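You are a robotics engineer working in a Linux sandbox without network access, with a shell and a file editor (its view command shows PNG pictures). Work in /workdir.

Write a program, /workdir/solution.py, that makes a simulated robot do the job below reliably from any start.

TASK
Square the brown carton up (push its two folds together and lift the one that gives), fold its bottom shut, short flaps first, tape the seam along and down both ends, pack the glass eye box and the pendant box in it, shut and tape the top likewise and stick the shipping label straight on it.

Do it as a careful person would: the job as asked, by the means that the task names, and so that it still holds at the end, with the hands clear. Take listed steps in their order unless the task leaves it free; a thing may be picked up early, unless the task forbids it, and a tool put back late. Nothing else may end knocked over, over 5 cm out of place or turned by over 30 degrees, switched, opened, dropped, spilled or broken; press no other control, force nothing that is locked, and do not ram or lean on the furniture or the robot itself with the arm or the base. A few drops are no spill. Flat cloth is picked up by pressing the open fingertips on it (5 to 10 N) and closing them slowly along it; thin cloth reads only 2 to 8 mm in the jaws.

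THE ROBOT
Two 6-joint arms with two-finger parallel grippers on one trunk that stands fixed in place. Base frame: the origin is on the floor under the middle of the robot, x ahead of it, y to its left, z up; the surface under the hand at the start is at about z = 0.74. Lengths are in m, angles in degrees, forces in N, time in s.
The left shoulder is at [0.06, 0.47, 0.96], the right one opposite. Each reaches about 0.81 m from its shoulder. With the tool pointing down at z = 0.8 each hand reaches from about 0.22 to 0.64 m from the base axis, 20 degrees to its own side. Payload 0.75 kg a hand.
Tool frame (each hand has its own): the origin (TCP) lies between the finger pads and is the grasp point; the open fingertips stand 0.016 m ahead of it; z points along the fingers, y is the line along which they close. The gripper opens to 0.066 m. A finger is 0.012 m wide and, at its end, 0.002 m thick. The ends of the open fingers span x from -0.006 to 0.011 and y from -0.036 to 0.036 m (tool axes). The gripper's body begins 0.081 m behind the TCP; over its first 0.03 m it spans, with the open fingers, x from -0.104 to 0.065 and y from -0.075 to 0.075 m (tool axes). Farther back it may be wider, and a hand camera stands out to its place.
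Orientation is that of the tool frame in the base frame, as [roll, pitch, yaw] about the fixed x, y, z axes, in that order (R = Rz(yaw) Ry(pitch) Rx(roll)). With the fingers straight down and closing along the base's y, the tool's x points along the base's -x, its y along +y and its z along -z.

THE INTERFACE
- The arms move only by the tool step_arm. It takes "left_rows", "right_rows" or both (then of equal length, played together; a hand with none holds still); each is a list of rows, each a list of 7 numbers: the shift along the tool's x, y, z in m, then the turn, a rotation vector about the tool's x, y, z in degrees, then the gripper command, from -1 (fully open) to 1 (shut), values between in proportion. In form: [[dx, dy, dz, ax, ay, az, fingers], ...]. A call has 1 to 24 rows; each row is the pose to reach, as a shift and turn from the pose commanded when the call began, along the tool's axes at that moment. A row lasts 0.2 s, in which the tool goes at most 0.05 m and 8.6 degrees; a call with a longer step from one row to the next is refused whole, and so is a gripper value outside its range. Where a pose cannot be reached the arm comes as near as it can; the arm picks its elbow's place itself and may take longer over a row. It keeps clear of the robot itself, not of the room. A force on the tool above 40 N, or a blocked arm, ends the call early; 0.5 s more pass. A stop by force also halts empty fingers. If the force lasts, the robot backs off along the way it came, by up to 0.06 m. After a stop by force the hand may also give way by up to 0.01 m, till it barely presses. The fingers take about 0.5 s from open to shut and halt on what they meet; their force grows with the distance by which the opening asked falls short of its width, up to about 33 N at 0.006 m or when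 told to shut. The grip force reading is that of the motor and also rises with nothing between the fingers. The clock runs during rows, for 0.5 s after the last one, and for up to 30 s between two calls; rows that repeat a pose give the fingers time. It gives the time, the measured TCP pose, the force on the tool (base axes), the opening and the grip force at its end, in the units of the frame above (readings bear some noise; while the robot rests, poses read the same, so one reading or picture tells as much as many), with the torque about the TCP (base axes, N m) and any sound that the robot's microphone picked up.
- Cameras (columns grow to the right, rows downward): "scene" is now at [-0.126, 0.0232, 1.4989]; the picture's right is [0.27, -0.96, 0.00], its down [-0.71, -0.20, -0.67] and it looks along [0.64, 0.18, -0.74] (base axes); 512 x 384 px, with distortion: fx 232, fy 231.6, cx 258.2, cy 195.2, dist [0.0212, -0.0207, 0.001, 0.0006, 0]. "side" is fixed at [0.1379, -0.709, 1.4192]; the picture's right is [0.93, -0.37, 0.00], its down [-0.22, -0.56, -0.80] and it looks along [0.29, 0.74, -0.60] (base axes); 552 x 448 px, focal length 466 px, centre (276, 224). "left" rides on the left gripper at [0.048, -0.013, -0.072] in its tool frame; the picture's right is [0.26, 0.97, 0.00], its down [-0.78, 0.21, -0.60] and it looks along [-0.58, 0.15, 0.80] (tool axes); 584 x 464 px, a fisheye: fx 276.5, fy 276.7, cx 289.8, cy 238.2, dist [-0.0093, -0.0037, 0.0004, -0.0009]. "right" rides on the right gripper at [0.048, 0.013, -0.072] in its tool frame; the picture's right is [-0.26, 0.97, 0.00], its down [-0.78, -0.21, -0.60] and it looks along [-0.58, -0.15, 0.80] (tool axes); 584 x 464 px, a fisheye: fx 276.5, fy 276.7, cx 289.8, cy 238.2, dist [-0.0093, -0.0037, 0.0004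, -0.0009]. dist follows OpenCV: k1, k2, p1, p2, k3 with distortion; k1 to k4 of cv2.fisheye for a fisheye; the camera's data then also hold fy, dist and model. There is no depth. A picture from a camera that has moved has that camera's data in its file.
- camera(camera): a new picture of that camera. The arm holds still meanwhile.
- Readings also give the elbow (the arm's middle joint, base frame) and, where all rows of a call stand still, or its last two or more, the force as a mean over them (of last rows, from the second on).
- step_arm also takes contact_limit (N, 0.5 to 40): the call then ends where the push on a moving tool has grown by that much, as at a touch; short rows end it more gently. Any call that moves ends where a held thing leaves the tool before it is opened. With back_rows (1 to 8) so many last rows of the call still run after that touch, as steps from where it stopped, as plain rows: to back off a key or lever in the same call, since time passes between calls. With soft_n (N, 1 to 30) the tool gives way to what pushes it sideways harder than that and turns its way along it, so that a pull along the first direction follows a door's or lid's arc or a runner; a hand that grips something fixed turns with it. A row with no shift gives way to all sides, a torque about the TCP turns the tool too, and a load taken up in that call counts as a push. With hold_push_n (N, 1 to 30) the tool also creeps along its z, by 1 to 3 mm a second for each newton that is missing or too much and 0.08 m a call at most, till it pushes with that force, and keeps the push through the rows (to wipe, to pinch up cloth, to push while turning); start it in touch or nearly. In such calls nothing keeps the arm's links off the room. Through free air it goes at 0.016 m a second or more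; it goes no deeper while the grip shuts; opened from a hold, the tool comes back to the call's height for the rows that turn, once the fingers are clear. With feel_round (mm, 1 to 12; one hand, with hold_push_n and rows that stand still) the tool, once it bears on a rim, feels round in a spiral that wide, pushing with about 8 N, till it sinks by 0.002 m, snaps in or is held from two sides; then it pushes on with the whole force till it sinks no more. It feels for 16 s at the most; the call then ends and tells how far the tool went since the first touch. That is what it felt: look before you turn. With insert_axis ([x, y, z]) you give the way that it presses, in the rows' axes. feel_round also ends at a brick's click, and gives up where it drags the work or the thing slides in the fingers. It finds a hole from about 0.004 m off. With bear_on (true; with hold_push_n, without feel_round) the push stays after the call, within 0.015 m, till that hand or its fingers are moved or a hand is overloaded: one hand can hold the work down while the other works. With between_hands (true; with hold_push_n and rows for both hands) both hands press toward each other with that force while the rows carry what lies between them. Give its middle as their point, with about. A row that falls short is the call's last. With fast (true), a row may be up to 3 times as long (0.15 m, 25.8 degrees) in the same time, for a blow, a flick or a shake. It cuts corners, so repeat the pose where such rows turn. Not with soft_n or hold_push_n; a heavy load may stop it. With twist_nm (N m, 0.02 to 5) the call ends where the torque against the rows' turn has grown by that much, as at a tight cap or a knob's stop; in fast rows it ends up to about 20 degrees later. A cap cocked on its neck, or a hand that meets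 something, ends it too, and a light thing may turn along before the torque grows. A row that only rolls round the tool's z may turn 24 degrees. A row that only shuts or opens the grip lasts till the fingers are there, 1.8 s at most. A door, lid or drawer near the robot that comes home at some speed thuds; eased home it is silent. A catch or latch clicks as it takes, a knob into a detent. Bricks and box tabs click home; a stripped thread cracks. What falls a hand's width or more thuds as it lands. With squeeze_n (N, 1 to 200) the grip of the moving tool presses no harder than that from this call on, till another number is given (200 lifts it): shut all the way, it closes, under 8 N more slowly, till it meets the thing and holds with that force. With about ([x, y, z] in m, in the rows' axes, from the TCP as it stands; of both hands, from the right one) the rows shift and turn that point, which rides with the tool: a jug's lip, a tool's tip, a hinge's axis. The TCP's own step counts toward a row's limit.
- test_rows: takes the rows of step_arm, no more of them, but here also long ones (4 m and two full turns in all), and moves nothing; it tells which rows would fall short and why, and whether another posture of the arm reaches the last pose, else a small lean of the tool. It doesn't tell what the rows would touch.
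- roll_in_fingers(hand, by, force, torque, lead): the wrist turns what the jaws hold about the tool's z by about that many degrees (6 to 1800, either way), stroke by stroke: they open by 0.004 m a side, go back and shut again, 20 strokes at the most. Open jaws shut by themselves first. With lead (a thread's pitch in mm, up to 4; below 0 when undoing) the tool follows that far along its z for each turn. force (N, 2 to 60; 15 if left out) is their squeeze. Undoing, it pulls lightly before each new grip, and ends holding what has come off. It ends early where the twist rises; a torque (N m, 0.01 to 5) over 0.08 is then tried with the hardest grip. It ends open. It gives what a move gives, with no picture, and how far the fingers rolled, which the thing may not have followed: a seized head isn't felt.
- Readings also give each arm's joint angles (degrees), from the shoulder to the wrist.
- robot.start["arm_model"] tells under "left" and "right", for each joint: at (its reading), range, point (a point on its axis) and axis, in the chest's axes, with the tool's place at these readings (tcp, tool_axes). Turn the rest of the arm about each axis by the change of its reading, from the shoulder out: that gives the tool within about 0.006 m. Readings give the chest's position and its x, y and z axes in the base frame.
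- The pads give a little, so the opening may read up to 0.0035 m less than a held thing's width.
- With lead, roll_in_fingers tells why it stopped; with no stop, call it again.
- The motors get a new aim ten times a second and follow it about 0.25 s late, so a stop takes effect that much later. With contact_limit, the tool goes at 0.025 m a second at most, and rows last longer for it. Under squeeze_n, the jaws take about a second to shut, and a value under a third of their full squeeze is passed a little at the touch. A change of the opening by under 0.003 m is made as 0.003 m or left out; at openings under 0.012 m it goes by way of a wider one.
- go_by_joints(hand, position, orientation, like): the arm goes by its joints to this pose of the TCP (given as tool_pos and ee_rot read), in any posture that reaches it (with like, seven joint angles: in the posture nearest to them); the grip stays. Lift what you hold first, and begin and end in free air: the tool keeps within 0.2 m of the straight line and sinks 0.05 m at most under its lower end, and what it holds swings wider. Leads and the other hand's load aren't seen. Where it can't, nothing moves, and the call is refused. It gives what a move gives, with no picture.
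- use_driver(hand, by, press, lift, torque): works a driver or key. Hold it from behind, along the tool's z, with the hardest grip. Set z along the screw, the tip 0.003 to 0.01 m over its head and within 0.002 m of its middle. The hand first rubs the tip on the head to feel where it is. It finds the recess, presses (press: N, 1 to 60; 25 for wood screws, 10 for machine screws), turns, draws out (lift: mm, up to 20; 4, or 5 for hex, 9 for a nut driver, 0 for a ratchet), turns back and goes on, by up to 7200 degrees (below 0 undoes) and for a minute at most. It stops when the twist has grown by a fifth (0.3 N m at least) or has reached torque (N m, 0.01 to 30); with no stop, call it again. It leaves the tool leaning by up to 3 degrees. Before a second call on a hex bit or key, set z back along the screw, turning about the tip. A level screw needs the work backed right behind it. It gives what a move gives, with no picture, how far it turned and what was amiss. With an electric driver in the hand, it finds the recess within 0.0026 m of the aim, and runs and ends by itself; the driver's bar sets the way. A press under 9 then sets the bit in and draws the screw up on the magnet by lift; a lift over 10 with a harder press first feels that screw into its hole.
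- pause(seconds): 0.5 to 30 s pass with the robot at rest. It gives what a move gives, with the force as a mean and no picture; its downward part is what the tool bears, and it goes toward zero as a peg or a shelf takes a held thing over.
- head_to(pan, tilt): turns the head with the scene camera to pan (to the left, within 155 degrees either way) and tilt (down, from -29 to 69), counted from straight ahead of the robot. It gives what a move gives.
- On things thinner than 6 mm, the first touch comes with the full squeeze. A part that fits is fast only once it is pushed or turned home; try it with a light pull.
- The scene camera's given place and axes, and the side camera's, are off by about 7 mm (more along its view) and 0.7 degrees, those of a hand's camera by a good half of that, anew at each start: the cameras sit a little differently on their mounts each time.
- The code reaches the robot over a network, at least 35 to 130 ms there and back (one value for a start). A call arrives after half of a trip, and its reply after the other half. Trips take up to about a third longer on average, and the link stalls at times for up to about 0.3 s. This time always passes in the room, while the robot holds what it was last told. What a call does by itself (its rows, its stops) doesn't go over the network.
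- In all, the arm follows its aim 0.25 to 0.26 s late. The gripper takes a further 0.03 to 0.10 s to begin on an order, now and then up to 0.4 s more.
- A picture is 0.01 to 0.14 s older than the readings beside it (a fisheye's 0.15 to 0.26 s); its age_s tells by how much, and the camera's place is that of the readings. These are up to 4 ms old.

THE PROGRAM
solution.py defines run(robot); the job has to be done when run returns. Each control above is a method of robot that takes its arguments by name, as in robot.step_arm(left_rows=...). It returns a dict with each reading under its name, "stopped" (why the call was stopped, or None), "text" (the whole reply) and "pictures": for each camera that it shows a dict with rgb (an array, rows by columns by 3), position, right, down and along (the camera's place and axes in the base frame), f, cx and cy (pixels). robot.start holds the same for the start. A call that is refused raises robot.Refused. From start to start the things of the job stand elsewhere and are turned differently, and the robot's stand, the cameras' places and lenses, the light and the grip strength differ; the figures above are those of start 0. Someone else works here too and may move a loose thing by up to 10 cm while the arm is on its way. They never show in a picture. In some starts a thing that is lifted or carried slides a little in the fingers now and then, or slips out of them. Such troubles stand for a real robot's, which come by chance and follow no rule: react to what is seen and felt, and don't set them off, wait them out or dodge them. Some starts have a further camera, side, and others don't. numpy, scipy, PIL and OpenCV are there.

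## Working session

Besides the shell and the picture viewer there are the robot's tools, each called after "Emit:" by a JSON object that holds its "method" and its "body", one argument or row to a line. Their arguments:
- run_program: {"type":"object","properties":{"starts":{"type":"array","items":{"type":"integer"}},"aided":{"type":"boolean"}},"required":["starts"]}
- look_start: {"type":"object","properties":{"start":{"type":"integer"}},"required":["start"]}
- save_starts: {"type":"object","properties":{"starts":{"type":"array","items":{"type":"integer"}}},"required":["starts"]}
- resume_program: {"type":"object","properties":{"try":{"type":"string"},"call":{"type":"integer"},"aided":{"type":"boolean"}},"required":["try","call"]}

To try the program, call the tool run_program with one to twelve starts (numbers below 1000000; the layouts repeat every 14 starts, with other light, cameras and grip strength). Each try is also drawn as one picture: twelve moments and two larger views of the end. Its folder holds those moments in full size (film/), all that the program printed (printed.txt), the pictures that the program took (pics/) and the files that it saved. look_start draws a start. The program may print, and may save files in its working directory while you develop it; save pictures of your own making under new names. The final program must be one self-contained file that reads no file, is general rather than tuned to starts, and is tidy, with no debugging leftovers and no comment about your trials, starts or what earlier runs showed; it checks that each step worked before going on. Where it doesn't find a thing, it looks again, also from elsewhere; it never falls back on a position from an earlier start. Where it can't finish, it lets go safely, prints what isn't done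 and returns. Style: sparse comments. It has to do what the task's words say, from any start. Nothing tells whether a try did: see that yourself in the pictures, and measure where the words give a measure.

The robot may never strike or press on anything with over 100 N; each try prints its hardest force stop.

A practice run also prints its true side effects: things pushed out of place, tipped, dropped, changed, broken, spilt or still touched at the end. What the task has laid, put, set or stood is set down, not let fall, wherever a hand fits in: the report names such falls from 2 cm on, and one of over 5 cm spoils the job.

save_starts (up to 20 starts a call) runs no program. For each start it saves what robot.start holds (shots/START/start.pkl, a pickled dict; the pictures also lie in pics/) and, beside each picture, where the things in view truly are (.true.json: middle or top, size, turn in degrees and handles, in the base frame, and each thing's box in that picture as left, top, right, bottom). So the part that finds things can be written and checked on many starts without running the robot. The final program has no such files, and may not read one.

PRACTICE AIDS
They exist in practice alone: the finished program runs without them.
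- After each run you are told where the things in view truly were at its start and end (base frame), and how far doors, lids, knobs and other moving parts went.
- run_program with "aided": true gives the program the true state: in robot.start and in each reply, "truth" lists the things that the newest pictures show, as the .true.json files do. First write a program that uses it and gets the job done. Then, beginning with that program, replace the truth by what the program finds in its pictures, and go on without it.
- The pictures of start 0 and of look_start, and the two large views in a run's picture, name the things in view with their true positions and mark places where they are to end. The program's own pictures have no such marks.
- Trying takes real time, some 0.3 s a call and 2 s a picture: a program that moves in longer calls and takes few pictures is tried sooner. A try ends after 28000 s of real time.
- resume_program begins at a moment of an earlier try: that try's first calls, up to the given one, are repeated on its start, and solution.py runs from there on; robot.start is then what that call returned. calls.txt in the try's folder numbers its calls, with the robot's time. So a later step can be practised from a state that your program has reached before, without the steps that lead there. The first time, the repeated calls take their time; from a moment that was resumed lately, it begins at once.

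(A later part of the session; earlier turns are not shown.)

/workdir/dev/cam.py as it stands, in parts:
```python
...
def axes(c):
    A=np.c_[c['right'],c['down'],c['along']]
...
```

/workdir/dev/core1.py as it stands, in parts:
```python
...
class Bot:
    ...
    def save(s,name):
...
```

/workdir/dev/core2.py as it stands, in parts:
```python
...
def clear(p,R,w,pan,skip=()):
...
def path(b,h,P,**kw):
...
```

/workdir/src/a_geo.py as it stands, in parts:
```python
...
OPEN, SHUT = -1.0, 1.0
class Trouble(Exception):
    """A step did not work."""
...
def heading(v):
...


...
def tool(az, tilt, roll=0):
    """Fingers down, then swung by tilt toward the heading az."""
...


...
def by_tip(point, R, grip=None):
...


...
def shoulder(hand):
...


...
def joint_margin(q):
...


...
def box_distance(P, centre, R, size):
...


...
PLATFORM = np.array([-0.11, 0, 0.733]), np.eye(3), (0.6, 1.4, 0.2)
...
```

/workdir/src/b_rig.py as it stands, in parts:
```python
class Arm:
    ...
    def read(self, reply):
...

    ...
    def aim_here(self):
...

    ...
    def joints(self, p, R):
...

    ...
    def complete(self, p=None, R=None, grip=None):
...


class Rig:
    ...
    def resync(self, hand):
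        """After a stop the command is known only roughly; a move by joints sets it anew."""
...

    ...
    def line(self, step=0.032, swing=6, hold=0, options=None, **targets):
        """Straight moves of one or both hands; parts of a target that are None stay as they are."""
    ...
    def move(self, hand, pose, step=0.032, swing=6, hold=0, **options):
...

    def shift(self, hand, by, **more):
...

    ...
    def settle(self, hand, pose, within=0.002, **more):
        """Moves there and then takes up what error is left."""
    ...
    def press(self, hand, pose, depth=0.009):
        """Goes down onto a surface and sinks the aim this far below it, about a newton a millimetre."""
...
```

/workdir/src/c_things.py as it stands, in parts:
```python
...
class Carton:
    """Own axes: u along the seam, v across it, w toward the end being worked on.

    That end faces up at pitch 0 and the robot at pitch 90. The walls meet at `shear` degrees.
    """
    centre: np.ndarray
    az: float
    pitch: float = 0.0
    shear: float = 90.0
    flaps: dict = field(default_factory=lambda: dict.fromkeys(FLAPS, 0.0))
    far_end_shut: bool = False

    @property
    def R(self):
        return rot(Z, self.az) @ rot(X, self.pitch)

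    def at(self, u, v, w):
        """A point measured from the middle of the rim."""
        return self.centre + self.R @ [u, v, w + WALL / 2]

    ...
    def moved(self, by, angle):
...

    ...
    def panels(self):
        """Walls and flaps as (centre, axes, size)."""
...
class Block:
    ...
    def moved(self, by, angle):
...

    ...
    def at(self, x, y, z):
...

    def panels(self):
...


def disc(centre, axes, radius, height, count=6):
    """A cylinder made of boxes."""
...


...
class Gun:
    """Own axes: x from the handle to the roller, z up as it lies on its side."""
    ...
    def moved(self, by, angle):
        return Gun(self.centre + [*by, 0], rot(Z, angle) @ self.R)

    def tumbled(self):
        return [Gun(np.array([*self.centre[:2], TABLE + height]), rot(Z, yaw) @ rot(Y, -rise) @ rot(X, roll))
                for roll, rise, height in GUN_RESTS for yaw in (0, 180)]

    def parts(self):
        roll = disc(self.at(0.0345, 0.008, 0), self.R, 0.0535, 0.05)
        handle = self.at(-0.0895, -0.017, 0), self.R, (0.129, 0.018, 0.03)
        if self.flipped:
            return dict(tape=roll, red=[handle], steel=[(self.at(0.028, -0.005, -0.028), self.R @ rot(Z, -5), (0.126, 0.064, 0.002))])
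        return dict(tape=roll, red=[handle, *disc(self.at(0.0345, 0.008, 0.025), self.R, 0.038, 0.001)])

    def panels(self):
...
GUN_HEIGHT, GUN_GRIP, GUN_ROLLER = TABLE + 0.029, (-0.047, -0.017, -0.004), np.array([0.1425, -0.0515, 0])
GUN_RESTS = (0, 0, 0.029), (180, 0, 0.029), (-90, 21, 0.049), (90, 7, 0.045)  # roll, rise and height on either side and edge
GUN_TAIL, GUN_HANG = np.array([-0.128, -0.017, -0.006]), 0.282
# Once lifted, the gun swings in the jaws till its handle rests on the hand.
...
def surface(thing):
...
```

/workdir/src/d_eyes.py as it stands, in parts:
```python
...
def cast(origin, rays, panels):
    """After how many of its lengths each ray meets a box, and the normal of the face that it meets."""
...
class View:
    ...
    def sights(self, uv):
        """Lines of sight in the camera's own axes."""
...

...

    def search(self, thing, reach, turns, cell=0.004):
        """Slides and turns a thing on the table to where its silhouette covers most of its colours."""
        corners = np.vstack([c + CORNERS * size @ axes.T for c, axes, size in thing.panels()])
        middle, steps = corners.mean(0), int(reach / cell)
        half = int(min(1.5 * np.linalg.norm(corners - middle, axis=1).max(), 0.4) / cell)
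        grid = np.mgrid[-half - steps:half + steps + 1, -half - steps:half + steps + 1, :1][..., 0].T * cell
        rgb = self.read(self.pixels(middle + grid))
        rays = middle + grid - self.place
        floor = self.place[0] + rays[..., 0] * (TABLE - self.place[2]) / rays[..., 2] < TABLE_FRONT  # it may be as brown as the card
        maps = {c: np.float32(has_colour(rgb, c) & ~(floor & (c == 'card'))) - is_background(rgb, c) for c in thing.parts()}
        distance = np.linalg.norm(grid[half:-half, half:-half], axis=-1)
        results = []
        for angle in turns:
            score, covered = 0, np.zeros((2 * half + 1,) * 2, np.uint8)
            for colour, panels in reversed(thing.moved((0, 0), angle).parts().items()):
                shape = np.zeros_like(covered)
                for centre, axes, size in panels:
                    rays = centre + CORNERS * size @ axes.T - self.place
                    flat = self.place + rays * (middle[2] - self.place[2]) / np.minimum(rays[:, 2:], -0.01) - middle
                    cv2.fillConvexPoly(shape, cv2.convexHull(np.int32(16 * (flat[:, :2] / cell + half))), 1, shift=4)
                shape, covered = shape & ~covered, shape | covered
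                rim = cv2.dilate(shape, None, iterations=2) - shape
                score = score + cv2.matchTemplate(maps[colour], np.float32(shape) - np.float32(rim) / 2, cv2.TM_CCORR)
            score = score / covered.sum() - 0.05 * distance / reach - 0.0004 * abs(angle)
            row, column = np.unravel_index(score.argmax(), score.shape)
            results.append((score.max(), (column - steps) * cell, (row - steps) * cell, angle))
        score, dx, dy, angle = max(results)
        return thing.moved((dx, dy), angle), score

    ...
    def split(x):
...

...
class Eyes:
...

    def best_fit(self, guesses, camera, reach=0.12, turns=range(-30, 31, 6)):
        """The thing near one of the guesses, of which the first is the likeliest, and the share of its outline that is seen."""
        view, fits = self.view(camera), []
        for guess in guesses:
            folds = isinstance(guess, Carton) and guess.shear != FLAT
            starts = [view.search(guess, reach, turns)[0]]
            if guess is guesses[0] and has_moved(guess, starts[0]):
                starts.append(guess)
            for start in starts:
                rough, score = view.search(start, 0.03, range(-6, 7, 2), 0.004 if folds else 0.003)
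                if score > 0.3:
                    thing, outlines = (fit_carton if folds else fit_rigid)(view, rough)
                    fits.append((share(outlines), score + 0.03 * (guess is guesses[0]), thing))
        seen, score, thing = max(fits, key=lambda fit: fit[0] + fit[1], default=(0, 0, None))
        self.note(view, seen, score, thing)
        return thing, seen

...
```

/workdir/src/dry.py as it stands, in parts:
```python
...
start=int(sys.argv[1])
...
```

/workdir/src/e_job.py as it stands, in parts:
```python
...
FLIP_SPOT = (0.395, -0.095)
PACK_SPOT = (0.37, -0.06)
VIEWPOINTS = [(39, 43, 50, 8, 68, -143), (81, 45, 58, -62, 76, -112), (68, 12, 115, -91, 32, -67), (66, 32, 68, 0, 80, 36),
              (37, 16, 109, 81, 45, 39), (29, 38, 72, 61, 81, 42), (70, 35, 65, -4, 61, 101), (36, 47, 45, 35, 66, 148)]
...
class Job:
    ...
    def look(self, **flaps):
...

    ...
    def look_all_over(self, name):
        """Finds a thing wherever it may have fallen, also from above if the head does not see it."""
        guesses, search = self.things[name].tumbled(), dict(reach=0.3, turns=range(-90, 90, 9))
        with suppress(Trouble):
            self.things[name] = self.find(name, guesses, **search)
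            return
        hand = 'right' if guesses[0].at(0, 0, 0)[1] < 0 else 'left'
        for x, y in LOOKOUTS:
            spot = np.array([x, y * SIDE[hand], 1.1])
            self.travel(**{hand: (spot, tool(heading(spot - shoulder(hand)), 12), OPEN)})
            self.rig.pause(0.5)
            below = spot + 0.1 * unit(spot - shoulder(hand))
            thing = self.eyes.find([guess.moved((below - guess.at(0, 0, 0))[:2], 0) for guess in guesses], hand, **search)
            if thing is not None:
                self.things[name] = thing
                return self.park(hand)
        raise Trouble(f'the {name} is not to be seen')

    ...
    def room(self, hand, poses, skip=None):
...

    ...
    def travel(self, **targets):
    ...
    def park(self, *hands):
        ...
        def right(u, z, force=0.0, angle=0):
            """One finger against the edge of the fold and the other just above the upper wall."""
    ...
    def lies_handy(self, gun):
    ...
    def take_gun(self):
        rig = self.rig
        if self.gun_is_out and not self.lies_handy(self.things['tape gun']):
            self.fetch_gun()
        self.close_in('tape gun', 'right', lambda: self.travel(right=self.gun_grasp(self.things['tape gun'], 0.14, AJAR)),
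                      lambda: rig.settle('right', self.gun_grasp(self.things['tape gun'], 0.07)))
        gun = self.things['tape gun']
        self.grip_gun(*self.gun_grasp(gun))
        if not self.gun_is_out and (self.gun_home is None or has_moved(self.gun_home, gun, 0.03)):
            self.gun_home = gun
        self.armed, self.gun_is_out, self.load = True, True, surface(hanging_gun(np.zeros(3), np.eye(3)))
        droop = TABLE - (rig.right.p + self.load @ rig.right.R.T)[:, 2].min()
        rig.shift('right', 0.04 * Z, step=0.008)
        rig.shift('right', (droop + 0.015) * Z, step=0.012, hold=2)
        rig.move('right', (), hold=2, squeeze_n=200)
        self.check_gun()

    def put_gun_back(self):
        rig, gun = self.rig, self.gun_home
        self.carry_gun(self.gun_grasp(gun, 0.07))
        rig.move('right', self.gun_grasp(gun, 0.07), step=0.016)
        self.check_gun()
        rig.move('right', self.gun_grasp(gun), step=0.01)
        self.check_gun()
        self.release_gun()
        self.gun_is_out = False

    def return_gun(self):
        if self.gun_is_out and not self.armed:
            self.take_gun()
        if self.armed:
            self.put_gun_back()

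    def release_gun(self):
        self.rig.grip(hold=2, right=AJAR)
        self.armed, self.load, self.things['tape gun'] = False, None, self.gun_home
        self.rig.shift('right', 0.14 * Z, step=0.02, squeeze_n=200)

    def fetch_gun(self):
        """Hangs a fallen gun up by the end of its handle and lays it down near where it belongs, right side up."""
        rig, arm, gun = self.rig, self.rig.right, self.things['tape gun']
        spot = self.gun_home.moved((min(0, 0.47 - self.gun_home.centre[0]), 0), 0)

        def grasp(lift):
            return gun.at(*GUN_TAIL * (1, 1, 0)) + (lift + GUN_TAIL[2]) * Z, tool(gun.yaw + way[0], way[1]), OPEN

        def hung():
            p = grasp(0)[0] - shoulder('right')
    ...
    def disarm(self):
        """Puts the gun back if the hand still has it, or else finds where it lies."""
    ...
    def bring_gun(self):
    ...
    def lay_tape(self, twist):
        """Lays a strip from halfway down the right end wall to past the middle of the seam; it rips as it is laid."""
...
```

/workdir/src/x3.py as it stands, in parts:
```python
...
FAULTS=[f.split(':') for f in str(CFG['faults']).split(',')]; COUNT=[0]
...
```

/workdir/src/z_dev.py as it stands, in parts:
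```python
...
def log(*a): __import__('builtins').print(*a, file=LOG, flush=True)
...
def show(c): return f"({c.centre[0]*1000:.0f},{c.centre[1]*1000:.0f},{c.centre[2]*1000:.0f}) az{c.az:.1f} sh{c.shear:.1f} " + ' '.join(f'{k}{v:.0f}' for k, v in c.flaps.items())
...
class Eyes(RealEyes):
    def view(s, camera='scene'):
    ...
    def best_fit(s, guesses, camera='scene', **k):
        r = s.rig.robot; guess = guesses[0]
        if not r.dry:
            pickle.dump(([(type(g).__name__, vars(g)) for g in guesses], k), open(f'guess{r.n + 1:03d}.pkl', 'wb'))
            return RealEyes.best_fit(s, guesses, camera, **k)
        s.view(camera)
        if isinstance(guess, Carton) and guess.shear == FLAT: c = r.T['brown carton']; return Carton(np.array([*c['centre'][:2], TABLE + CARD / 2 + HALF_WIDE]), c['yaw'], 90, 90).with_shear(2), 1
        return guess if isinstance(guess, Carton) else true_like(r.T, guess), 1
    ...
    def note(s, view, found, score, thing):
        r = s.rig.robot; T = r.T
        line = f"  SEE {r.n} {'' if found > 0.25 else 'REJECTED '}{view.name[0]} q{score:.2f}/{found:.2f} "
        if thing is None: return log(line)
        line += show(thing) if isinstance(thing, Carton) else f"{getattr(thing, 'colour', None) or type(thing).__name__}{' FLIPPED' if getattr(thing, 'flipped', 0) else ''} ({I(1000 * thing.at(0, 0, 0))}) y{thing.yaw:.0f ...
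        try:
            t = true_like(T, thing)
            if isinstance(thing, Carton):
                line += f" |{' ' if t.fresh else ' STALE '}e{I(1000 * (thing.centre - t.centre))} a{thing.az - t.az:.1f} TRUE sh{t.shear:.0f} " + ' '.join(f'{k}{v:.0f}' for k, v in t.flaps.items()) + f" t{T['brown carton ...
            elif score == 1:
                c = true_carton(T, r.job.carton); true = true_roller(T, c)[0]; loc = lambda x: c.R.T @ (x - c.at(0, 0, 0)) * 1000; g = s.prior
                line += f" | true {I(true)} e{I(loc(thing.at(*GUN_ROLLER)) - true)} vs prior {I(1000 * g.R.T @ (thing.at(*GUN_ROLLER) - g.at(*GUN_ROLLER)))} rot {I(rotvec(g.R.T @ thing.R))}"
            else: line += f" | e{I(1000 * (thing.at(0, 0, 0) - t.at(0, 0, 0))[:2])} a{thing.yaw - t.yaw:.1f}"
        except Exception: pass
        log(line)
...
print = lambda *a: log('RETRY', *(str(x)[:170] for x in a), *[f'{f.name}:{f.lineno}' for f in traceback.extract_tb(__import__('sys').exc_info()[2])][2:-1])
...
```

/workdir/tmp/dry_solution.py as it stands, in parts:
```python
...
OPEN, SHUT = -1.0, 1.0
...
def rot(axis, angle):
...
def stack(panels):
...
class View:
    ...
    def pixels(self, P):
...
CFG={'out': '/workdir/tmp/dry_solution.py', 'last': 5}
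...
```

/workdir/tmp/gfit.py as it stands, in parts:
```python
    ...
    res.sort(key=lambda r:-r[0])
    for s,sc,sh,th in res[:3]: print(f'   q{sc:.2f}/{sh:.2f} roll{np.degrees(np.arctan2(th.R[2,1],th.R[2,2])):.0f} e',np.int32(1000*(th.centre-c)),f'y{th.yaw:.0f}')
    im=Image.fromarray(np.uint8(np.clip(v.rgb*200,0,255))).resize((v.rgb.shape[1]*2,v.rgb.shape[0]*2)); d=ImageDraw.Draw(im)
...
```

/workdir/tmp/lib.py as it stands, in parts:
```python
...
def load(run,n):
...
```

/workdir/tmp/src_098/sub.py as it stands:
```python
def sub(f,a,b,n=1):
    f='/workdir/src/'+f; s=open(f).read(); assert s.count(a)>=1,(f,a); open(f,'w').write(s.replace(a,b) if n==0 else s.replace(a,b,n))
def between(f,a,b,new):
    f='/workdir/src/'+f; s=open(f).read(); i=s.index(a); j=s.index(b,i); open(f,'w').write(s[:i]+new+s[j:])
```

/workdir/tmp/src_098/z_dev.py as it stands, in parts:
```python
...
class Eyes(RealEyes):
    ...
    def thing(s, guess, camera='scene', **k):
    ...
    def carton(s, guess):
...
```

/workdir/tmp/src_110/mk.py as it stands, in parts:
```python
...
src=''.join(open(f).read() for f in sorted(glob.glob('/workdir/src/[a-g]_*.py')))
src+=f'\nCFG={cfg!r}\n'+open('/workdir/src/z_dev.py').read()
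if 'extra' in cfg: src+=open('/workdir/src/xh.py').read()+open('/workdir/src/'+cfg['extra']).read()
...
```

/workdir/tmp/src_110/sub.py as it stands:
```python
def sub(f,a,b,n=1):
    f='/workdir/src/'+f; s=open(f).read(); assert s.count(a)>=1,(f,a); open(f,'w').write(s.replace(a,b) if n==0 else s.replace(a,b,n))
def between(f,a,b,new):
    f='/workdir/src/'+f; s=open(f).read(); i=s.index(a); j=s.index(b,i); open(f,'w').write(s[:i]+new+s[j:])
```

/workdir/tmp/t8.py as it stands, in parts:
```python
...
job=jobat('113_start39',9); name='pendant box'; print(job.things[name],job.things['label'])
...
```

View /workdir/tmp/m.png

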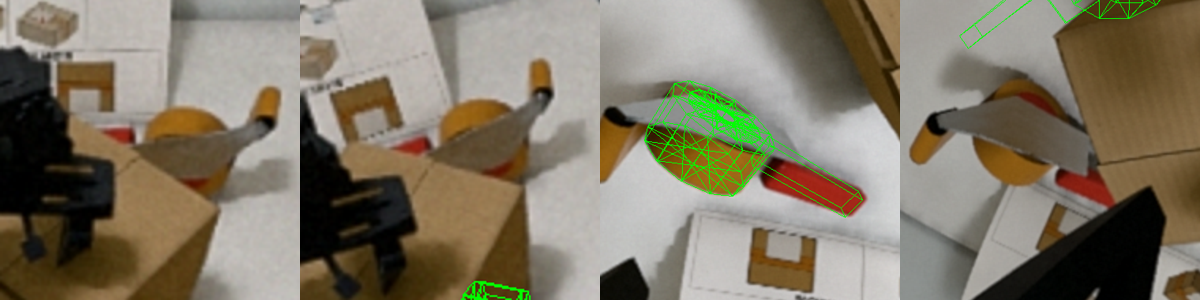

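```bash
cd /workdir/src; grep -n "parts()" *.py | cut -c1-170; ls ../tmp/*.py | tr '\n' ' '; cat > ../tmp/gov.py <<'E'
import sys; sys.path.insert(0,'/workdir/tmp')
from lib import *
from PIL import Image, ImageDraw
ims=[]
for n in (219,275,278,298):
    v,T,arms=load('123_start43',n); t=T['red tape gun']; c=np.array(t['centre'])
    g=Gun(c,rot(Z,-108.3)@rot(Y,-21)@rot(X,-90))
    # unwarp onto the plate's plane
    xs,ys=np.meshgrid(np.arange(-0.17,0.18,0.0008),np.arange(-0.09,0.08,0.0008))
    P=c+np.stack([xs,ys,0*xs-0.028],-1)@g.R.T
    im=Image.fromarray(np.uint8(np.clip(v.read(v.pixels(P))*230,0,255))); d=ImageDraw.Draw(im)
    for x in np.arange(-0.15,0.18,0.05):
        for y in np.arange(-0.05,0.08,0.05): u,w=(x+0.17)/0.0008,(y+0.09)/0.0008; d.line([u-3,w,u+3,w],fill=(0,255,0)); d.line([u,w-3,u,w+3],fill=(0,255,0))
    ims.append(im)
M=Image.new('RGB',(880,430))
for i,im in enumerate(ims): M.paste(im,(440*(i%2),215*(i//2)))
M.save('/workdir/tmp/m.png')
E
python3 ../tmp/gov.py
```

```text
c_things.py:172:        return [*sum(self.parts().values(), []), (self.at(0.115, -0.03, 0), self.R, (0.077, 0.065, 0.058))]
c_things.py:187:        return sum(self.parts().values(), [])
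d_eyes.py:115:        maps = {c: np.float32(has_colour(rgb, c) & ~(floor & (c == 'card'))) - is_background(rgb, c) for c in thing.parts()}
d_eyes.py:120:            for colour, panels in reversed(thing.moved((0, 0), angle).parts().items()):
d_eyes.py:175:            outlines = [self.outline(colour, panels, reach) for colour, panels in model(x * spread).parts().items()]
d_eyes.py:178:                parts = model(x * spread).parts()
d_eyes.py:217:        parts, out = flat.parts(), [x]
../tmp/a.py ../tmp/att.py ../tmp/b.py ../tmp/c.py ../tmp/dry_solution.py ../tmp/endv.py ../tmp/ev.py ../tmp/final_115.py ../tmp/final_117.py ../tmp/fl.py ../tmp/g.py ../tmp/gfit.py ../tmp/h.py ../tmp/hg.py ../tmp/hold.py ../tmp/lay.py ../tmp/lib.py ../tmp/pieces.py ../tmp/pk.py ../tmp/pt.py ../tmp/pv.py ../tmp/q6.py ../tmp/s.py ../tmp/s1.py ../tmp/s2.py ../tmp/s3.py ../tmp/s4.py ../tmp/s5.py ../tmp/sag.py ../tmp/solution_114.py ../tmp/t1.py ../tmp/t2.py ../tmp/t3.py ../tmp/t4.py ../tmp/t5.py ../tmp/t6.py ../tmp/t7.py ../tmp/t8.py ../tmp/tvu.py ../tmp/v.py ../tmp/wall.py 
```

View /workdir/tmp/m.png

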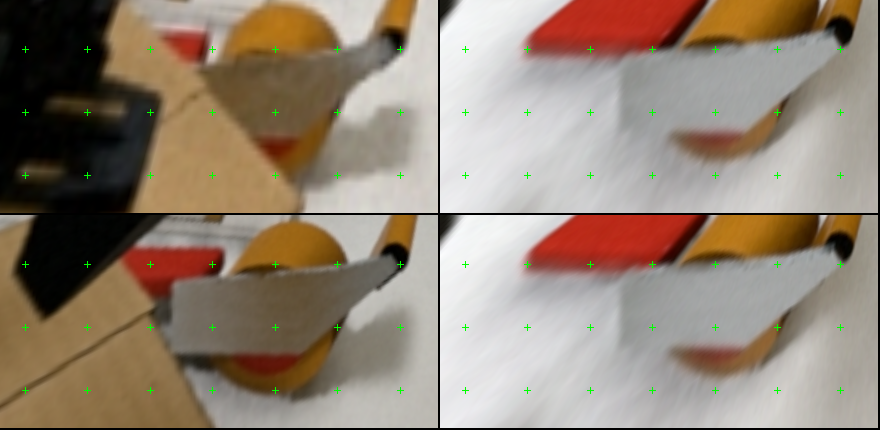

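```bash
cd /workdir/src; cat > /tmp/ed.py <<'E'
from sub import *
sub('c_things.py',"""    centre: np.ndarray
    R: np.ndarray

    @property
    def yaw""","""    centre: np.ndarray
    R: np.ndarray
    plate_shows: bool = False

    @property
    def yaw""")
sub('c_things.py',"return Gun(self.centre + [*by, 0], rot(Z, angle) @ self.R)","return Gun(self.centre + [*by, 0], rot(Z, angle) @ self.R, self.plate_shows)")
sub('c_things.py',"""@ rot(X, roll))
                for roll, rise, height in GUN_RESTS for yaw in (0, 180)]""","""@ rot(X, roll), plate_shows)
                for roll, rise, height, sides in GUN_RESTS for plate_shows in sides for yaw in (0, 180)]""")
sub('c_things.py',"""        roll = disc(self.at(0.0345, 0.008, 0), self.R, 0.0535, 0.05)
        handle = self.at(-0.0895, -0.017, 0), self.R, (0.129, 0.018, 0.03)
        if self.flipped:
            return dict(tape=roll, red=[handle], steel=[(self.at(0.028, -0.005, -0.028), self.R @ rot(Z, -5), (0.126, 0.064, 0.002))])
        return dict(tape=roll, red=[handle, *disc(self.at(0.0345, 0.008, 0.025), self.R, 0.038, 0.001)])
""","""        tape = disc(self.at(*GUN_ROLL), self.R, 0.0535, 0.05) + [(self.at(*GUN_ROLLER), self.R, (0.02, 0.02, 0.05))] * int(self.on_edge)
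        handle = self.at(-0.0895, -0.017, 0), self.R, (0.129, 0.018, 0.03)
        if self.plate_shows:
            return dict(tape=tape, red=[handle], steel=[(self.at(0.028, -0.005, -0.028), self.R @ rot(Z, -5), (0.126, 0.064, 0.002))])
        return dict(tape=tape, red=[handle, *disc(self.at(*GUN_ROLL + 0.025 * Z), self.R, 0.038, 0.001)])
""")
sub('c_things.py',"GUN_RESTS = (0, 0, 0.029), (180, 0, 0.029), (-90, 21, 0.049), (90, 7, 0.045)  # roll, rise and height on either side and edge\nGUN_TAIL, GUN_HANG = np.array([-0.128, -0.017, -0.006]), 0.282",
"""GUN_ROLL, GUN_TAIL, GUN_HANG = np.array([0.0345, 0.008, 0]), np.array([-0.128, -0.017, -0.006]), 0.282
# On either side and either edge: roll, rise, height, and whether a camera may see the steel plate.
GUN_RESTS = (0, 0, 0.029, [False]), (180, 0, 0.029, [True]), (-90, 21, 0.049, [False, True]), (90, 7, 0.045, [False, True])""")
E
PYTHONPATH=. python3 /tmp/ed.py; cd ..; sed -i "s/ roll{np.degrees/ {int(th.plate_shows)} roll{np.degrees/" tmp/gfit.py; time python3 tmp/gfit.py 123_start43:219,222,275,278
```

```text
123_start43 219 scene true [ 600 -196  789] -108.0 90 n 219
   q0.52/0.11 0 roll90 e [-333   94   -4] y-32
   q0.47/0.04 0 roll-90 e [-201  142    0] y159
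   q0.40/0.08 1 roll-90 e [-314   71    0] y-47
123_start43 222 scene true [ 600 -196  789] -108.0 90 n 222
   q0.51/0.11 0 roll90 e [-334   98   -4] y-34
   q0.53/0.03 0 roll-90 e [-215  153    0] y168
   q0.30/0.14 1 roll-90 e [-269   37    0] y-35
123_start43 275 right true [ 600 -196  789] -108.0 90 n 255
   q0.67/0.59 1 roll-90 e [ 4 -5  0] y-108
   q0.35/0.58 1 roll-90 e [ 4 -5  0] y-108
   q0.50/0.16 1 roll180 e [  29 -188  -20] y159
123_start43 278 right true [ 600 -196  789] -108.0 90 n 278
   q0.63/0.06 1 roll180 e [-195  -55  -20] y151
   q0.32/0.16 1 roll180 e [102  -3 -20] y-94
   q0.34/0.04 0 roll90 e [-179  197   -4] y-135
real	0m12.920s
user	0m12.477s
sys	0m0.472s
```

View /workdir/tmp/m.png

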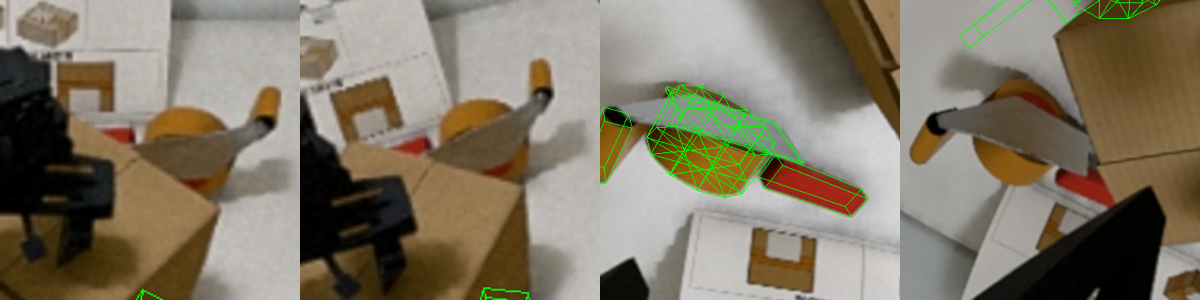

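```bash
cd /workdir/src; grep -n "def box_distance" -A6 a_geo.py; grep -n "def by_tip" -A4 a_geo.py; grep -n "def tool" -A5 a_geo.py; cat > /tmp/ed.py <<'E'
from sub import *
sub('d_eyes.py','''    def search(self, thing, reach''','''    def blank(self, thing):
        """Blacks out a thing whose place is known."""
        height, width = self.rgb.shape[:2]
        uv = np.mgrid[:width:4, :height:4].T
        met = np.isfinite(cast(self.place, self.sights(uv.reshape(-1, 2)) @ self.axes.T, thing.panels())[0])
        self.rgb[cv2.resize(np.float32(met).reshape(uv.shape[:2]), (width, height)) > 0] = 0

    def search(self, thing, reach''')
sub('d_eyes.py',"def best_fit(self, guesses, camera, reach=0.12, turns=range(-30, 31, 6)):","def best_fit(self, guesses, camera, reach=0.12, turns=range(-30, 31, 6), ignore=None):")
sub('d_eyes.py',"""        view, fits = self.view(camera), []
""","""        view, fits = self.view(camera), []
        if ignore:
            view.blank(ignore)
""")
sub('e_job.py',"dict(reach=0.3, turns=range(-90, 90, 9))","dict(reach=0.3, turns=range(-90, 90, 9), ignore=self.carton)")
sub('e_job.py',"""        if self.gun_is_out and not self.lies_handy(self.things['tape gun']):
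""","""        if self.things['tape gun'].on_edge:
            self.tip_gun_over()
        if self.gun_is_out and not self.lies_handy(self.things['tape gun']):
""")
sub('e_job.py','''    def fetch_gun(self):
''','''    def tip_gun_over(self):
        """Pushes a gun that has fallen on its edge onto a side, to where it has room."""
        rig, gun = self.rig, self.things['tape gun']

        def push(way, off, lift=0.0):
            side, swing, tilt = way
            tip = gun.at(*GUN_ROLL + side * off * Z) + (0.03 + lift) * Z
            return rig.right.complete(*by_tip(tip, tool(heading(tip - shoulder('right')) + swing, tilt), SHUT))

        def merit(way):
            poses = [push(way, off, lift) for off in (0.06, -0.04) for lift in (0, 0.08)]
            if min(joint_margin(rig.right.joints(p, R)) for p, R, _ in poses) < 3:
                return -np.inf
            fallen = gun.moved(-0.07 * way[0] * gun.R[:2, 2], 0)
            space = min(box_distance(surface(fallen), *panel).min() for panel in (PLATFORM, *self.carton.panels()))
            far = np.linalg.norm(fallen.centre - shoulder('right'))
            return min(self.room('right', poses, 'tape gun').min(), 0.02) + min(space, 0.02) - 0.02 * far + 0.001 * way[0] - 1e-5 * abs(way[1])

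        way = max(product((1, -1), (-45, 0, 45), (10, 25)), key=merit)
        self.note('tip', way, merit(way))
        self.travel(right=push(way, 0.06, 0.08))
        rig.move('right', push(way, 0.06), step=0.014)
        rig.move('right', push(way, -0.04), step=0.008)
        rig.move('right', push(way, -0.04, 0.08))
        self.park('right')
        self.look_all_over('tape gun')
        if self.things['tape gun'].on_edge:
            raise Trouble('the tape gun still stands on its edge')

    def fetch_gun(self):
''')
sub('z_dev.py',"pickle.dump(([(type(g).__name__, vars(g)) for g in guesses], k), open","pickle.dump(([(type(g).__name__, vars(g)) for g in guesses], {a: b for a, b in k.items() if a != 'ignore'}), open")
sub('z_dev.py',"{' FLIPPED' if getattr(thing, 'flipped', 0) else ''}","{' FLIPPED' if getattr(thing, 'flipped', 0) else ' EDGE' if getattr(thing, 'on_edge', 0) else ''}")
E
PYTHONPATH=. python3 /tmp/ed.py; cat >> x3.py <<'E'
if CFG.get('drops'):
  FAULTS.clear()
  def extra(job):
    for d in str(CFG['drops']).split(','):
        fn,k,frac=d.split(':')
        try:
            job.take_gun(); FAULTS.append([fn,k,frac,'r']); job.bring_gun(); job.lay_tape(0.003); job.put_gun_back()
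        except Trouble as t: log('DROP',d,str(t)[:60])
        FAULTS.clear(); COUNT[0]=0
        for i in range(5):
            try:
                job.disarm(); job.look(); job.take_gun(); job.put_gun_back(); log('RECOVERED',i,job.rig.robot.n,show(job.carton)); break
            except Trouble as t: print(t)
        else: log('LOST'); break
E
sed -i 's/^FAULTS=\[f.split(.:.) for f in str(CFG\[.faults.\])/FAULTS=[f.split(":") for f in str(CFG.get("faults",""))/' x3.py
cd ..; sed -i "s/^    res=\[\]/    res=[]; v.blank(true_carton(T,Carton(np.array([0.375,-0.075,0.877]),-43.5,flaps=dict.fromkeys(FLAPS,90.))).with_flaps(**dict.fromkeys(FLAPS,90.)))/" tmp/gfit.py; python3 tmp/gfit.py 123_start43:219,222,275,278; cd src; python3 mk.py state=114_start43/after4.pkl last=4 peek=0 extra=x3.py drops=bring_gun:2:0.85,bring_gun:2:1,bring_gun:2:0.7,bring_gun:2:0.55,bring_gun:3:1,bring_gun:4:0.5
```

```text
142:def box_distance(P, centre, R, size):
143-    d = np.abs((P - centre) @ R) - np.asarray(size) / 2
144-    return np.linalg.norm(np.maximum(d, 0), axis=-1) + np.minimum(d.max(-1), 0)
145-
146-
147-# Rail, motor, the two cameras and the wrist, in tool millimetres.
148-HAND_PARTS = [((-28, -75, -94), (25, 75, -67)), ((-38, -30, -132), (15, 30, -94)), ((-104, -25, -111), (-60, 25, -85)),
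77:def by_tip(point, R, grip=None):
78-    return point - R @ TIP, R, grip
79-
80-
81-def jaws(width):
69:def tool(az, tilt, roll=0):
70-    """Fingers down, then swung by tilt toward the heading az."""
71-    return rot(Z, az) @ rot(Y, 180 - tilt) @ rot(Z, roll)
72-
73-
74-TIP = np.array([0.0025, 0, 0.016])
123_start43 219 scene true [ 600 -196  789] -108.0 90 n 219
   q0.30/0.00 1 roll180 e [-354 -258  -20] y-24
123_start43 222 scene true [ 600 -196  789] -108.0 90 n 222
   q0.33/0.04 1 roll180 e [-353 -267  -20] y-16
123_start43 275 right true [ 600 -196  789] -108.0 90 n 255
   q0.67/0.59 1 roll-90 e [ 4 -5  0] y-108
   q0.35/0.58 1 roll-90 e [ 4 -5  0] y-108
   q0.50/0.16 1 roll180 e [  29 -188  -20] y159
123_start43 278 right true [ 600 -196  789] -108.0 90 n 278
   q0.40/0.16 1 roll180 e [ 63  21 -20] y-30
   q0.34/0.17 1 roll180 e [104  -3 -20] y-97
```

Emit:
{"method": "resume_program", "body": {
  "try": "114_start43",
  "call": 191,
  "aided": true
}}

```text
start 43: the program ran to its end; ended at 658 s after 147 calls; force stops 5, the hardest at 49 N; side effects: carton back bottom is still touched; carton front bottom is still touched; picture: runs/124_start43/film.png
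truly, at the start (base frame, m): brown carton middle [0.39, -0.009, 0.742], turned -88.0 degrees; glass eye box middle [0.313, 0.257, 0.765], turned 107.0 degrees; brown carton inside top [0.352, -0.01, 0.836], turned -88.0 degrees; pendant box middle [0.423, 0.271, 0.76], turned -88.0 degrees; shipping label middle [0.579, 0.175, 0.815], turned -74.0 degrees; brown carton left bottom flap middle [0.303, 0.001, 0.749], turned to 0.0 degrees (shut 90.0, open 0.0); brown carton front bottom flap middle [0.299, -0.012, 0.742], turned to 0.0 degrees (shut 90.0, open 0.0); label feeder middle [0.604, 0.182, 0.777], turned -74.0 degrees; brown carton left wall middle [0.389, 0.004, 0.749], turned to 2.0 degrees (shut 90.0, open 0.0); brown carton back bottom flap middle [0.306, -0.197, 0.752], turned to 0.0 degrees (shut 90.0, open 0.0); brown carton back wall middle [0.396, -0.193, 0.752], turned to 178.0 degrees (shut 90.0, open 0.0); brown carton left top flap middle [0.475, 0.007, 0.749], turned to 0.0 degrees (shut 90.0, open 0.0); brown carton front top flap middle [0.48, -0.006, 0.742], turned to 0.0 degrees (shut 90.0, open 0.0); brown carton back top flap middle [0.486, -0.19, 0.752], turned to 0.0 degrees (shut 90.0, open 0.0)
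truly, at the end (base frame, m): brown carton middle [0.334, -0.126, 0.876], turned -47.0 degrees; glass eye box middle [0.313, 0.257, 0.765], turned 107.0 degrees; brown carton inside top [0.403, -0.061, 0.913], turned -47.0 degrees; pendant box middle [0.423, 0.271, 0.76], turned -88.0 degrees; shipping label middle [0.579, 0.175, 0.815], turned -74.0 degrees; brown carton left bottom flap middle [0.362, -0.017, 0.916], turned to 89.3 degrees (shut 90.0, open 0.0); brown carton left wall middle [0.329, 0.017, 0.876], turned to 90.3 degrees (shut 90.0, open 0.0); brown carton front bottom flap middle [0.367, -0.095, 0.932], turned to 74.4 degrees (shut 90.0, open 0.0); brown carton back bottom flap middle [0.437, -0.027, 0.927], turned to 80.8 degrees (shut 90.0, open 0.0); brown carton back wall middle [0.471, 0.004, 0.876], turned to 89.7 degrees (shut 90.0, open 0.0); brown carton left top flap middle [0.329, 0.016, 0.79], turned to 0.0 degrees (shut 90.0, open 0.0); leaflet middle [0.799, -0.018, 0.873], turned -87.0 degrees; brown carton back top flap middle [0.466, 0.0, 0.786], turned to 7.6 degrees (shut 90.0, open 0.0); red tape gun middle [0.532, -0.169, 0.769], turned -138.0 degrees; brown carton front top flap middle [0.333, -0.127, 0.786], turned to -1.3 degrees (shut 90.0, open 0.0); label feeder middle [0.604, 0.182, 0.777], turned -74.0 degrees
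truly, parts that move: brown carton left bottom flap turns from 90 (shut) to 0 (open) degrees: 0 at the start, 0 to 90 on the way, 89.3 at the end; brown carton front bottom flap turns from 90 (shut) to 0 (open) degrees: 0 at the start, 0 to 90.2 on the way, 74.4 at the end; brown carton left wall turns from 90 (shut) to 0 (open) degrees: 2 at the start, 2 to 90.3 on the way, 90.3 at the end; brown carton back bottom flap turns from 90 (shut) to 0 (open) degrees: 0 at the start, 0 to 90.2 on the way, 80.8 at the end; brown carton back wall turns from 90 (shut) to 0 (open) degrees: 178 at the start, 89.7 to 178 on the way, 89.7 at the end; brown carton left top flap turns from 90 (shut) to 0 (open) degrees: 0 at the start, 0 to 0 on the way, 0 at the end; brown carton front top flap turns from 90 (shut) to 0 (open) degrees: 0 at the start, -2.9 to 3.7 on the way, -1.3 at the end; brown carton back top flap turns from 90 (shut) to 0 (open) degrees: 0 at the start, -2 to 9.7 on the way, 7.6 at the end
```

```bash
cd /workdir; N=70 W=150 ./lg 'FAULT|RETRY|ERROR|DROP|RECOV|LOST|NOTE (fetch|tip)|SEE [0-9]+ s.*Gun|EDGE' | sed -E 's/brown car.*red tape/gun/; s/glass eye\S+//; s/pendant b\S+//'
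```

```text
/workdir/runs/124_start43/
FAULT 211 bring_gun 2 gun (532,-169,769)y-138t0
DROP bring_gun:2:0.85 injected: the held thing left the tool
  NOTE fetch (180, 40, -20) 6.091367213662046
RETRY stopped in row 2 (right hand): the force on the tool passed its limit at 47 N (the readings are from after the stop); the commanded pose is now 
  NOTE fetch (180, 40, -20) 6.632218407804334
RETRY stopped in row 2 (right hand): the force on the tool passed its limit at 49 N (the readings are from after the stop); the commanded pose is now 
  NOTE fetch (180, 40, -20) 5.503985013399911
RETRY stopped in row 2 (right hand): the force on the tool passed its limit at 47 N (the readings are from after the stop); the commanded pose is now 
  NOTE fetch (180, 40, -20) 5.460493057189314
RETRY stopped in row 2 (right hand): the force on the tool passed its limit at 48 N (the readings are from after the stop); the commanded pose is now 
  NOTE fetch (180, 40, -20) 5.728378370947418
RETRY stopped in row 2 (right hand): the force on the tool passed its limit at 46 N (the readings are from after the stop); the commanded pose is now 
LOST
```

```bash
cd /workdir; awk '/^FAULT/,/^RETRY/' runs/124_start43/log.txt | cut -c1-150 | tail -22; ls runs/124_start43/see2[0-4]*; python3 tmp/pk.py 3 0.75 0,0,584,464 124_start43:$(ls runs/124_start43/see2[1-4]*.pkl | sed -E 's/.*see([0-9]+).pkl/\1/' | sed -n '1p;7p;8p' | paste -sd,)
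```

```text
  NOTE detour r 123 0 0
216 420s r(300,-330,1050) e-1,0,0 r0 F3,1,2 w65.5  
217 421s r(300,-330,1050) e-1,-1,-1 r0 F3,2,1 w65.5  
  SEE 219 REJECTED s q0.00/0.00 
  SEE 220 REJECTED s q0.00/0.00 
  SEE 222 REJECTED s q0.31/0.00 Gun FLIPPED (899,-682,769) y-25 | e367,-513 a113.0
  SEE 224 REJECTED s q0.00/0.00 
  SEE 226 REJECTED s q0.00/0.00 
  NOTE detour r 134 0 0
227 444s r(480,-220,1100) e-2,1,0 r0 F-4,-2,-3 w65.5  
  SEE 229 r q0.96/0.71 Gun (534,-176,769) y-137 | e2,-7 a1.4
  NOTE detour r 134 0 0
230 450s r(300,-330,1050) e2,2,0 r0 F1,2,1 w65.5  
231 451s r(300,-330,1050) e2,1,-1 r0 F3,2,1 w65.5  
  SEE 233 s q0.80/0.74 (384,-76,877) az-43.0 sh87.4 L94 R96 F86 K91 | e2,-1,1 a1.0 TRUE sh88 L90 R90 F90 K90 t90
  NOTE fetch (180, 40, -20) 6.091367213662046
  NOTE detour r 6 0 6
234 457s r(616,-75,923) e-3,-1,-1 r0 F-5,-4,0 w65.5  
235 458s r(616,-75,863) e-2,1,4 r1 F2,0,4 w65.5  
236 459s r(616,-75,803) e12,12,65 r9 F-9,-6,34 w65.5  
238 462s r(631,-61,870) e0,0,0 r0 F-3,-2,1 w65.5  
RETRY stopped in row 2 (right hand): the force on the tool passed its limit at 47 N (the readings are from after the stop); the commanded pose is now 
runs/124_start43/see211.pkl
runs/124_start43/see219.pkl
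runs/124_start43/see220.pkl
runs/124_start43/see222.pkl
runs/124_start43/see224.pkl
runs/124_start43/see226.pkl
runs/124_start43/see229.pkl
runs/124_start43/see233.pkl
runs/124_start43/see244.pkl
runs/124_start43/see245.pkl
runs/124_start43/see247.pkl
runs/124_start43/see249.pkl
```

View /workdir/tmp/m.png

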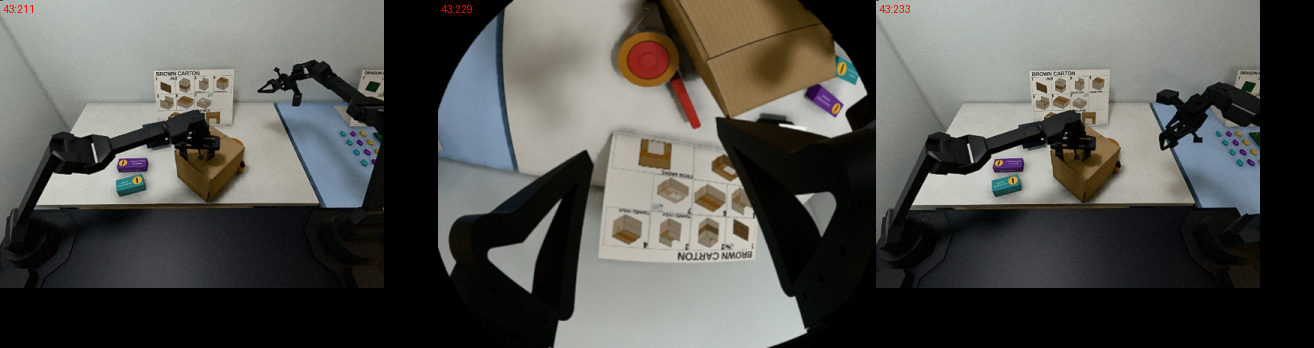

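```bash
cd /workdir/src; cat > /tmp/ed.py <<'E'
from sub import *
s=open('e_job.py').read()
a=s.index("    def tip_gun_over(self):"); b=s.index("    def fetch_gun(self):")
s=s[:a]+'''    def gap_to_carton(self, gun):
        return min(box_distance(surface(gun), *panel).min() for panel in self.carton.panels())

    def fingertip_way(self, *tips):
        """Poses with the right hand's shut fingertips at these places, leaning clear of things, and the merit of that lean."""
        arm, options = self.rig.right, []
        for swing, tilt in product(range(-90, 91, 30), (10, 25, 40)):
            poses = [arm.complete(*by_tip(tip, tool(heading(tips[0] - shoulder('right')) + swing, tilt), SHUT)) for tip in tips]
            if min(joint_margin(arm.joints(p, R)) for p, R, _ in poses) > 3:
                options.append((poses, min(self.room('right', poses, 'tape gun').min(), 0.03) - 2e-4 * tilt - 3e-5 * abs(swing)))
        return max(options, key=lambda option: option[1], default=(None, -np.inf))

    def tip_gun_over(self):
        """Pushes a gun that has fallen on its edge onto a side, to where it has room."""
        rig, gun = self.rig, self.things['tape gun']

        def option(side):
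            poses, merit = self.fingertip_way(*(gun.at(*GUN_ROLL + side * off * Z) + lift * Z
                                                for off, lift in ((0.06, 0.11), (0.06, 0.03), (-0.04, 0.03), (-0.04, 0.11))))
            fallen = gun.moved(-0.07 * side * gun.R[:2, 2], 0)
            return poses, merit + min(self.gap_to_carton(fallen), 0.02) - 0.02 * np.linalg.norm(fallen.centre - shoulder('right'))

        poses, merit = max(map(option, (1, -1)), key=lambda option: option[1])
        self.note('tip', merit)
        if merit < -0.02:
            raise Trouble('the tape gun stands out of reach')
        self.travel(right=poses[0])
        for pose in poses[1:]:
            rig.move('right', pose, step=0.01)

    def draw_gun_out(self):
        """Presses on the roll of a gun that lies hemmed in or far off, and slides it into the open."""
        rig, roll = self.rig, self.things['tape gun'].at(GUN_ROLL[0], 0, 0) + 0.027 * Z
        goal = np.array([*OPEN_SPOT, roll[2]])
        (above, near, start, end), merit = self.fingertip_way(roll + 0.1 * Z, roll + 0.02 * Z, roll, goal)
        self.note('draw', merit)
        if merit < -0.005:
            raise Trouble('the tape gun lies out of reach')
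        self.travel(right=above)
        rig.settle('right', near, step=0.016)
        rig.press('right', start, 0.014)
        rig.move('right', (end[0] + rig.right.p - start[0], end[1]), step=0.008)
        rig.shift('right', 0.1 * Z)

'''+s[b:]
open('e_job.py','w').write(s)
sub('e_job.py',"""        if self.things['tape gun'].on_edge:
            self.tip_gun_over()
        if self.gun_is_out and not self.lies_handy(self.things['tape gun']):
            self.fetch_gun()
""","""        if self.gun_is_out:
            self.right_gun()
""")
sub('e_job.py',"""        self.release_gun()
        self.park('right')
        self.look_all_over('tape gun')
        if not self.lies_handy(self.things['tape gun']):
            raise Trouble('the tape gun does not lie right')
""","""        self.release_gun()

    def right_gun(self):
        \"\"\"Brings a fallen gun to lie so that it can be taken as usual.\"\"\"
        for _ in range(6):
            gun = self.things['tape gun']
            if gun.on_edge:
                self.tip_gun_over()
            elif self.lies_handy(gun):
                return
            elif self.gap_to_carton(gun) < 0.05 or np.linalg.norm(gun.at(*GUN_TAIL) - shoulder('right')) > 0.7:
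                self.draw_gun_out()
            else:
                self.fetch_gun()
            self.park('right')
            self.look_all_over('tape gun')
        raise Trouble('the tape gun does not lie right')
""")
sub('e_job.py',"PACK_SPOT = (0.37, -0.06)\n","PACK_SPOT, OPEN_SPOT = (0.37, -0.06), (0.48, -0.41)\n")
sub('e_job.py',"""        (above, near, start, end), merit = self.fingertip_way(roll + 0.1 * Z, roll + 0.02 * Z, roll, goal)
""","""        poses, merit = self.fingertip_way(roll + 0.1 * Z, roll + 0.02 * Z, roll, goal)
""")
sub('e_job.py',"""        self.travel(right=above)
""","""        above, near, start, end = poses
        self.travel(right=above)
""")
sub('x3.py',"""  def extra(job):
""","""  def extra(job):
    if CFG.get('fallen'):
        job.rig.robot.n=CFG['fallen']; job.rig.right.aim_here(); job.rig.right.grip=OPEN; job.gun_home=job.things['tape gun']; job.gun_is_out=True; job.rig.resync('right')
        job.look_all_over('tape gun'); job.take_gun(); job.put_gun_back(); log('RECOVERED')
""")
E
PYTHONPATH=. python3 /tmp/ed.py; python3 mk.py state=114_start43/after4.pkl last=4 peek=0 extra=x3.py fallen=233 drops=bring_gun:2:1,bring_gun:2:0.7,bring_gun:2:0.55,bring_gun:3:1,bring_gun:4:0.5,bring_gun:2:0.92; sed -n 40,46p ../runs/124_start43/calls.txt | cut -c1-100;  grep -n "^233" ../runs/124_start43/calls.txt | cut -c1-100
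```

```text
40 65.3 s camera
41 67.3 s step_arm
42 68.5 s pause
43 68.6 s camera
44 74.0 s step_arm
45 76.3 s step_arm
46 77.4 s pause
233:233 452.5 s camera
```

Emit:
{"method": "resume_program", "body": {
  "try": "124_start43",
  "call": 233,
  "aided": true
}}

```text
start 43: the program ran to its end; ended at 1345 s after 453 calls; force stops 0; side effects: carton back bottom is still touched; carton front bottom is still touched; picture: runs/125_start43/film.png
truly, at the start (base frame, m): brown carton middle [0.39, -0.009, 0.742], turned -88.0 degrees; glass eye box middle [0.313, 0.257, 0.765], turned 107.0 degrees; brown carton inside top [0.352, -0.01, 0.836], turned -88.0 degrees; pendant box middle [0.423, 0.271, 0.76], turned -88.0 degrees; shipping label middle [0.579, 0.175, 0.815], turned -74.0 degrees; brown carton left bottom flap middle [0.303, 0.001, 0.749], turned to 0.0 degrees (shut 90.0, open 0.0); brown carton front bottom flap middle [0.299, -0.012, 0.742], turned to 0.0 degrees (shut 90.0, open 0.0); label feeder middle [0.604, 0.182, 0.777], turned -74.0 degrees; brown carton left wall middle [0.389, 0.004, 0.749], turned to 2.0 degrees (shut 90.0, open 0.0); brown carton back bottom flap middle [0.306, -0.197, 0.752], turned to 0.0 degrees (shut 90.0, open 0.0); brown carton back wall middle [0.396, -0.193, 0.752], turned to 178.0 degrees (shut 90.0, open 0.0); brown carton left top flap middle [0.475, 0.007, 0.749], turned to 0.0 degrees (shut 90.0, open 0.0); brown carton front top flap middle [0.48, -0.006, 0.742], turned to 0.0 degrees (shut 90.0, open 0.0); brown carton back top flap middle [0.486, -0.19, 0.752], turned to 0.0 degrees (shut 90.0, open 0.0)
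truly, at the end (base frame, m): brown carton middle [0.318, -0.141, 0.876], turned -43.0 degrees; glass eye box middle [0.313, 0.257, 0.765], turned 107.0 degrees; brown carton inside top [0.383, -0.073, 0.914], turned -43.0 degrees; pendant box middle [0.423, 0.271, 0.76], turned -88.0 degrees; shipping label middle [0.579, 0.175, 0.815], turned -74.0 degrees; brown carton left bottom flap middle [0.34, -0.035, 0.916], turned to 89.5 degrees (shut 90.0, open 0.0); brown carton left wall middle [0.308, -0.001, 0.876], turned to 87.9 degrees (shut 90.0, open 0.0); brown carton front bottom flap middle [0.349, -0.108, 0.931], turned to 76.1 degrees (shut 90.0, open 0.0); brown carton back bottom flap middle [0.421, -0.042, 0.928], turned to 79.6 degrees (shut 90.0, open 0.0); brown carton right bottom flap middle [0.43, -0.115, 0.916], turned to 89.5 degrees (shut 90.0, open 0.0); brown carton back wall middle [0.452, -0.009, 0.876], turned to 92.1 degrees (shut 90.0, open 0.0); brown carton left top flap middle [0.308, -0.001, 0.79], turned to 0.0 degrees (shut 90.0, open 0.0); brown carton right wall middle [0.463, -0.148, 0.876], turned to 87.9 degrees (shut 90.0, open 0.0); brown carton front top flap middle [0.319, -0.14, 0.786], turned to 1.7 degrees (shut 90.0, open 0.0); brown carton back top flap middle [0.452, -0.008, 0.786], turned to -0.3 degrees (shut 90.0, open 0.0); brown carton right top flap middle [0.462, -0.148, 0.79], turned to 0.4 degrees (shut 90.0, open 0.0)
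truly, parts that move: brown carton left bottom flap turns from 90 (shut) to 0 (open) degrees: 0 at the start, 0 to 90 on the way, 89.5 at the end; brown carton front bottom flap turns from 90 (shut) to 0 (open) degrees: 0 at the start, 0 to 90.2 on the way, 76.1 at the end; brown carton left wall turns from 90 (shut) to 0 (open) degrees: 2 at the start, 2 to 88.6 on the way, 87.9 at the end; brown carton back bottom flap turns from 90 (shut) to 0 (open) degrees: 0 at the start, 0 to 90.2 on the way, 79.6 at the end; brown carton back wall turns from 90 (shut) to 0 (open) degrees: 178 at the start, 91.4 to 178 on the way, 92.1 at the end; brown carton left top flap turns from 90 (shut) to 0 (open) degrees: 0 at the start, 0 to 0 on the way, 0 at the end; brown carton front top flap turns from 90 (shut) to 0 (open) degrees: 0 at the start, 0 to 3.7 on the way, 1.7 at the end; brown carton back top flap turns from 90 (shut) to 0 (open) degrees: 0 at the start, -2 to 0 on the way, -0.3 at the end
```

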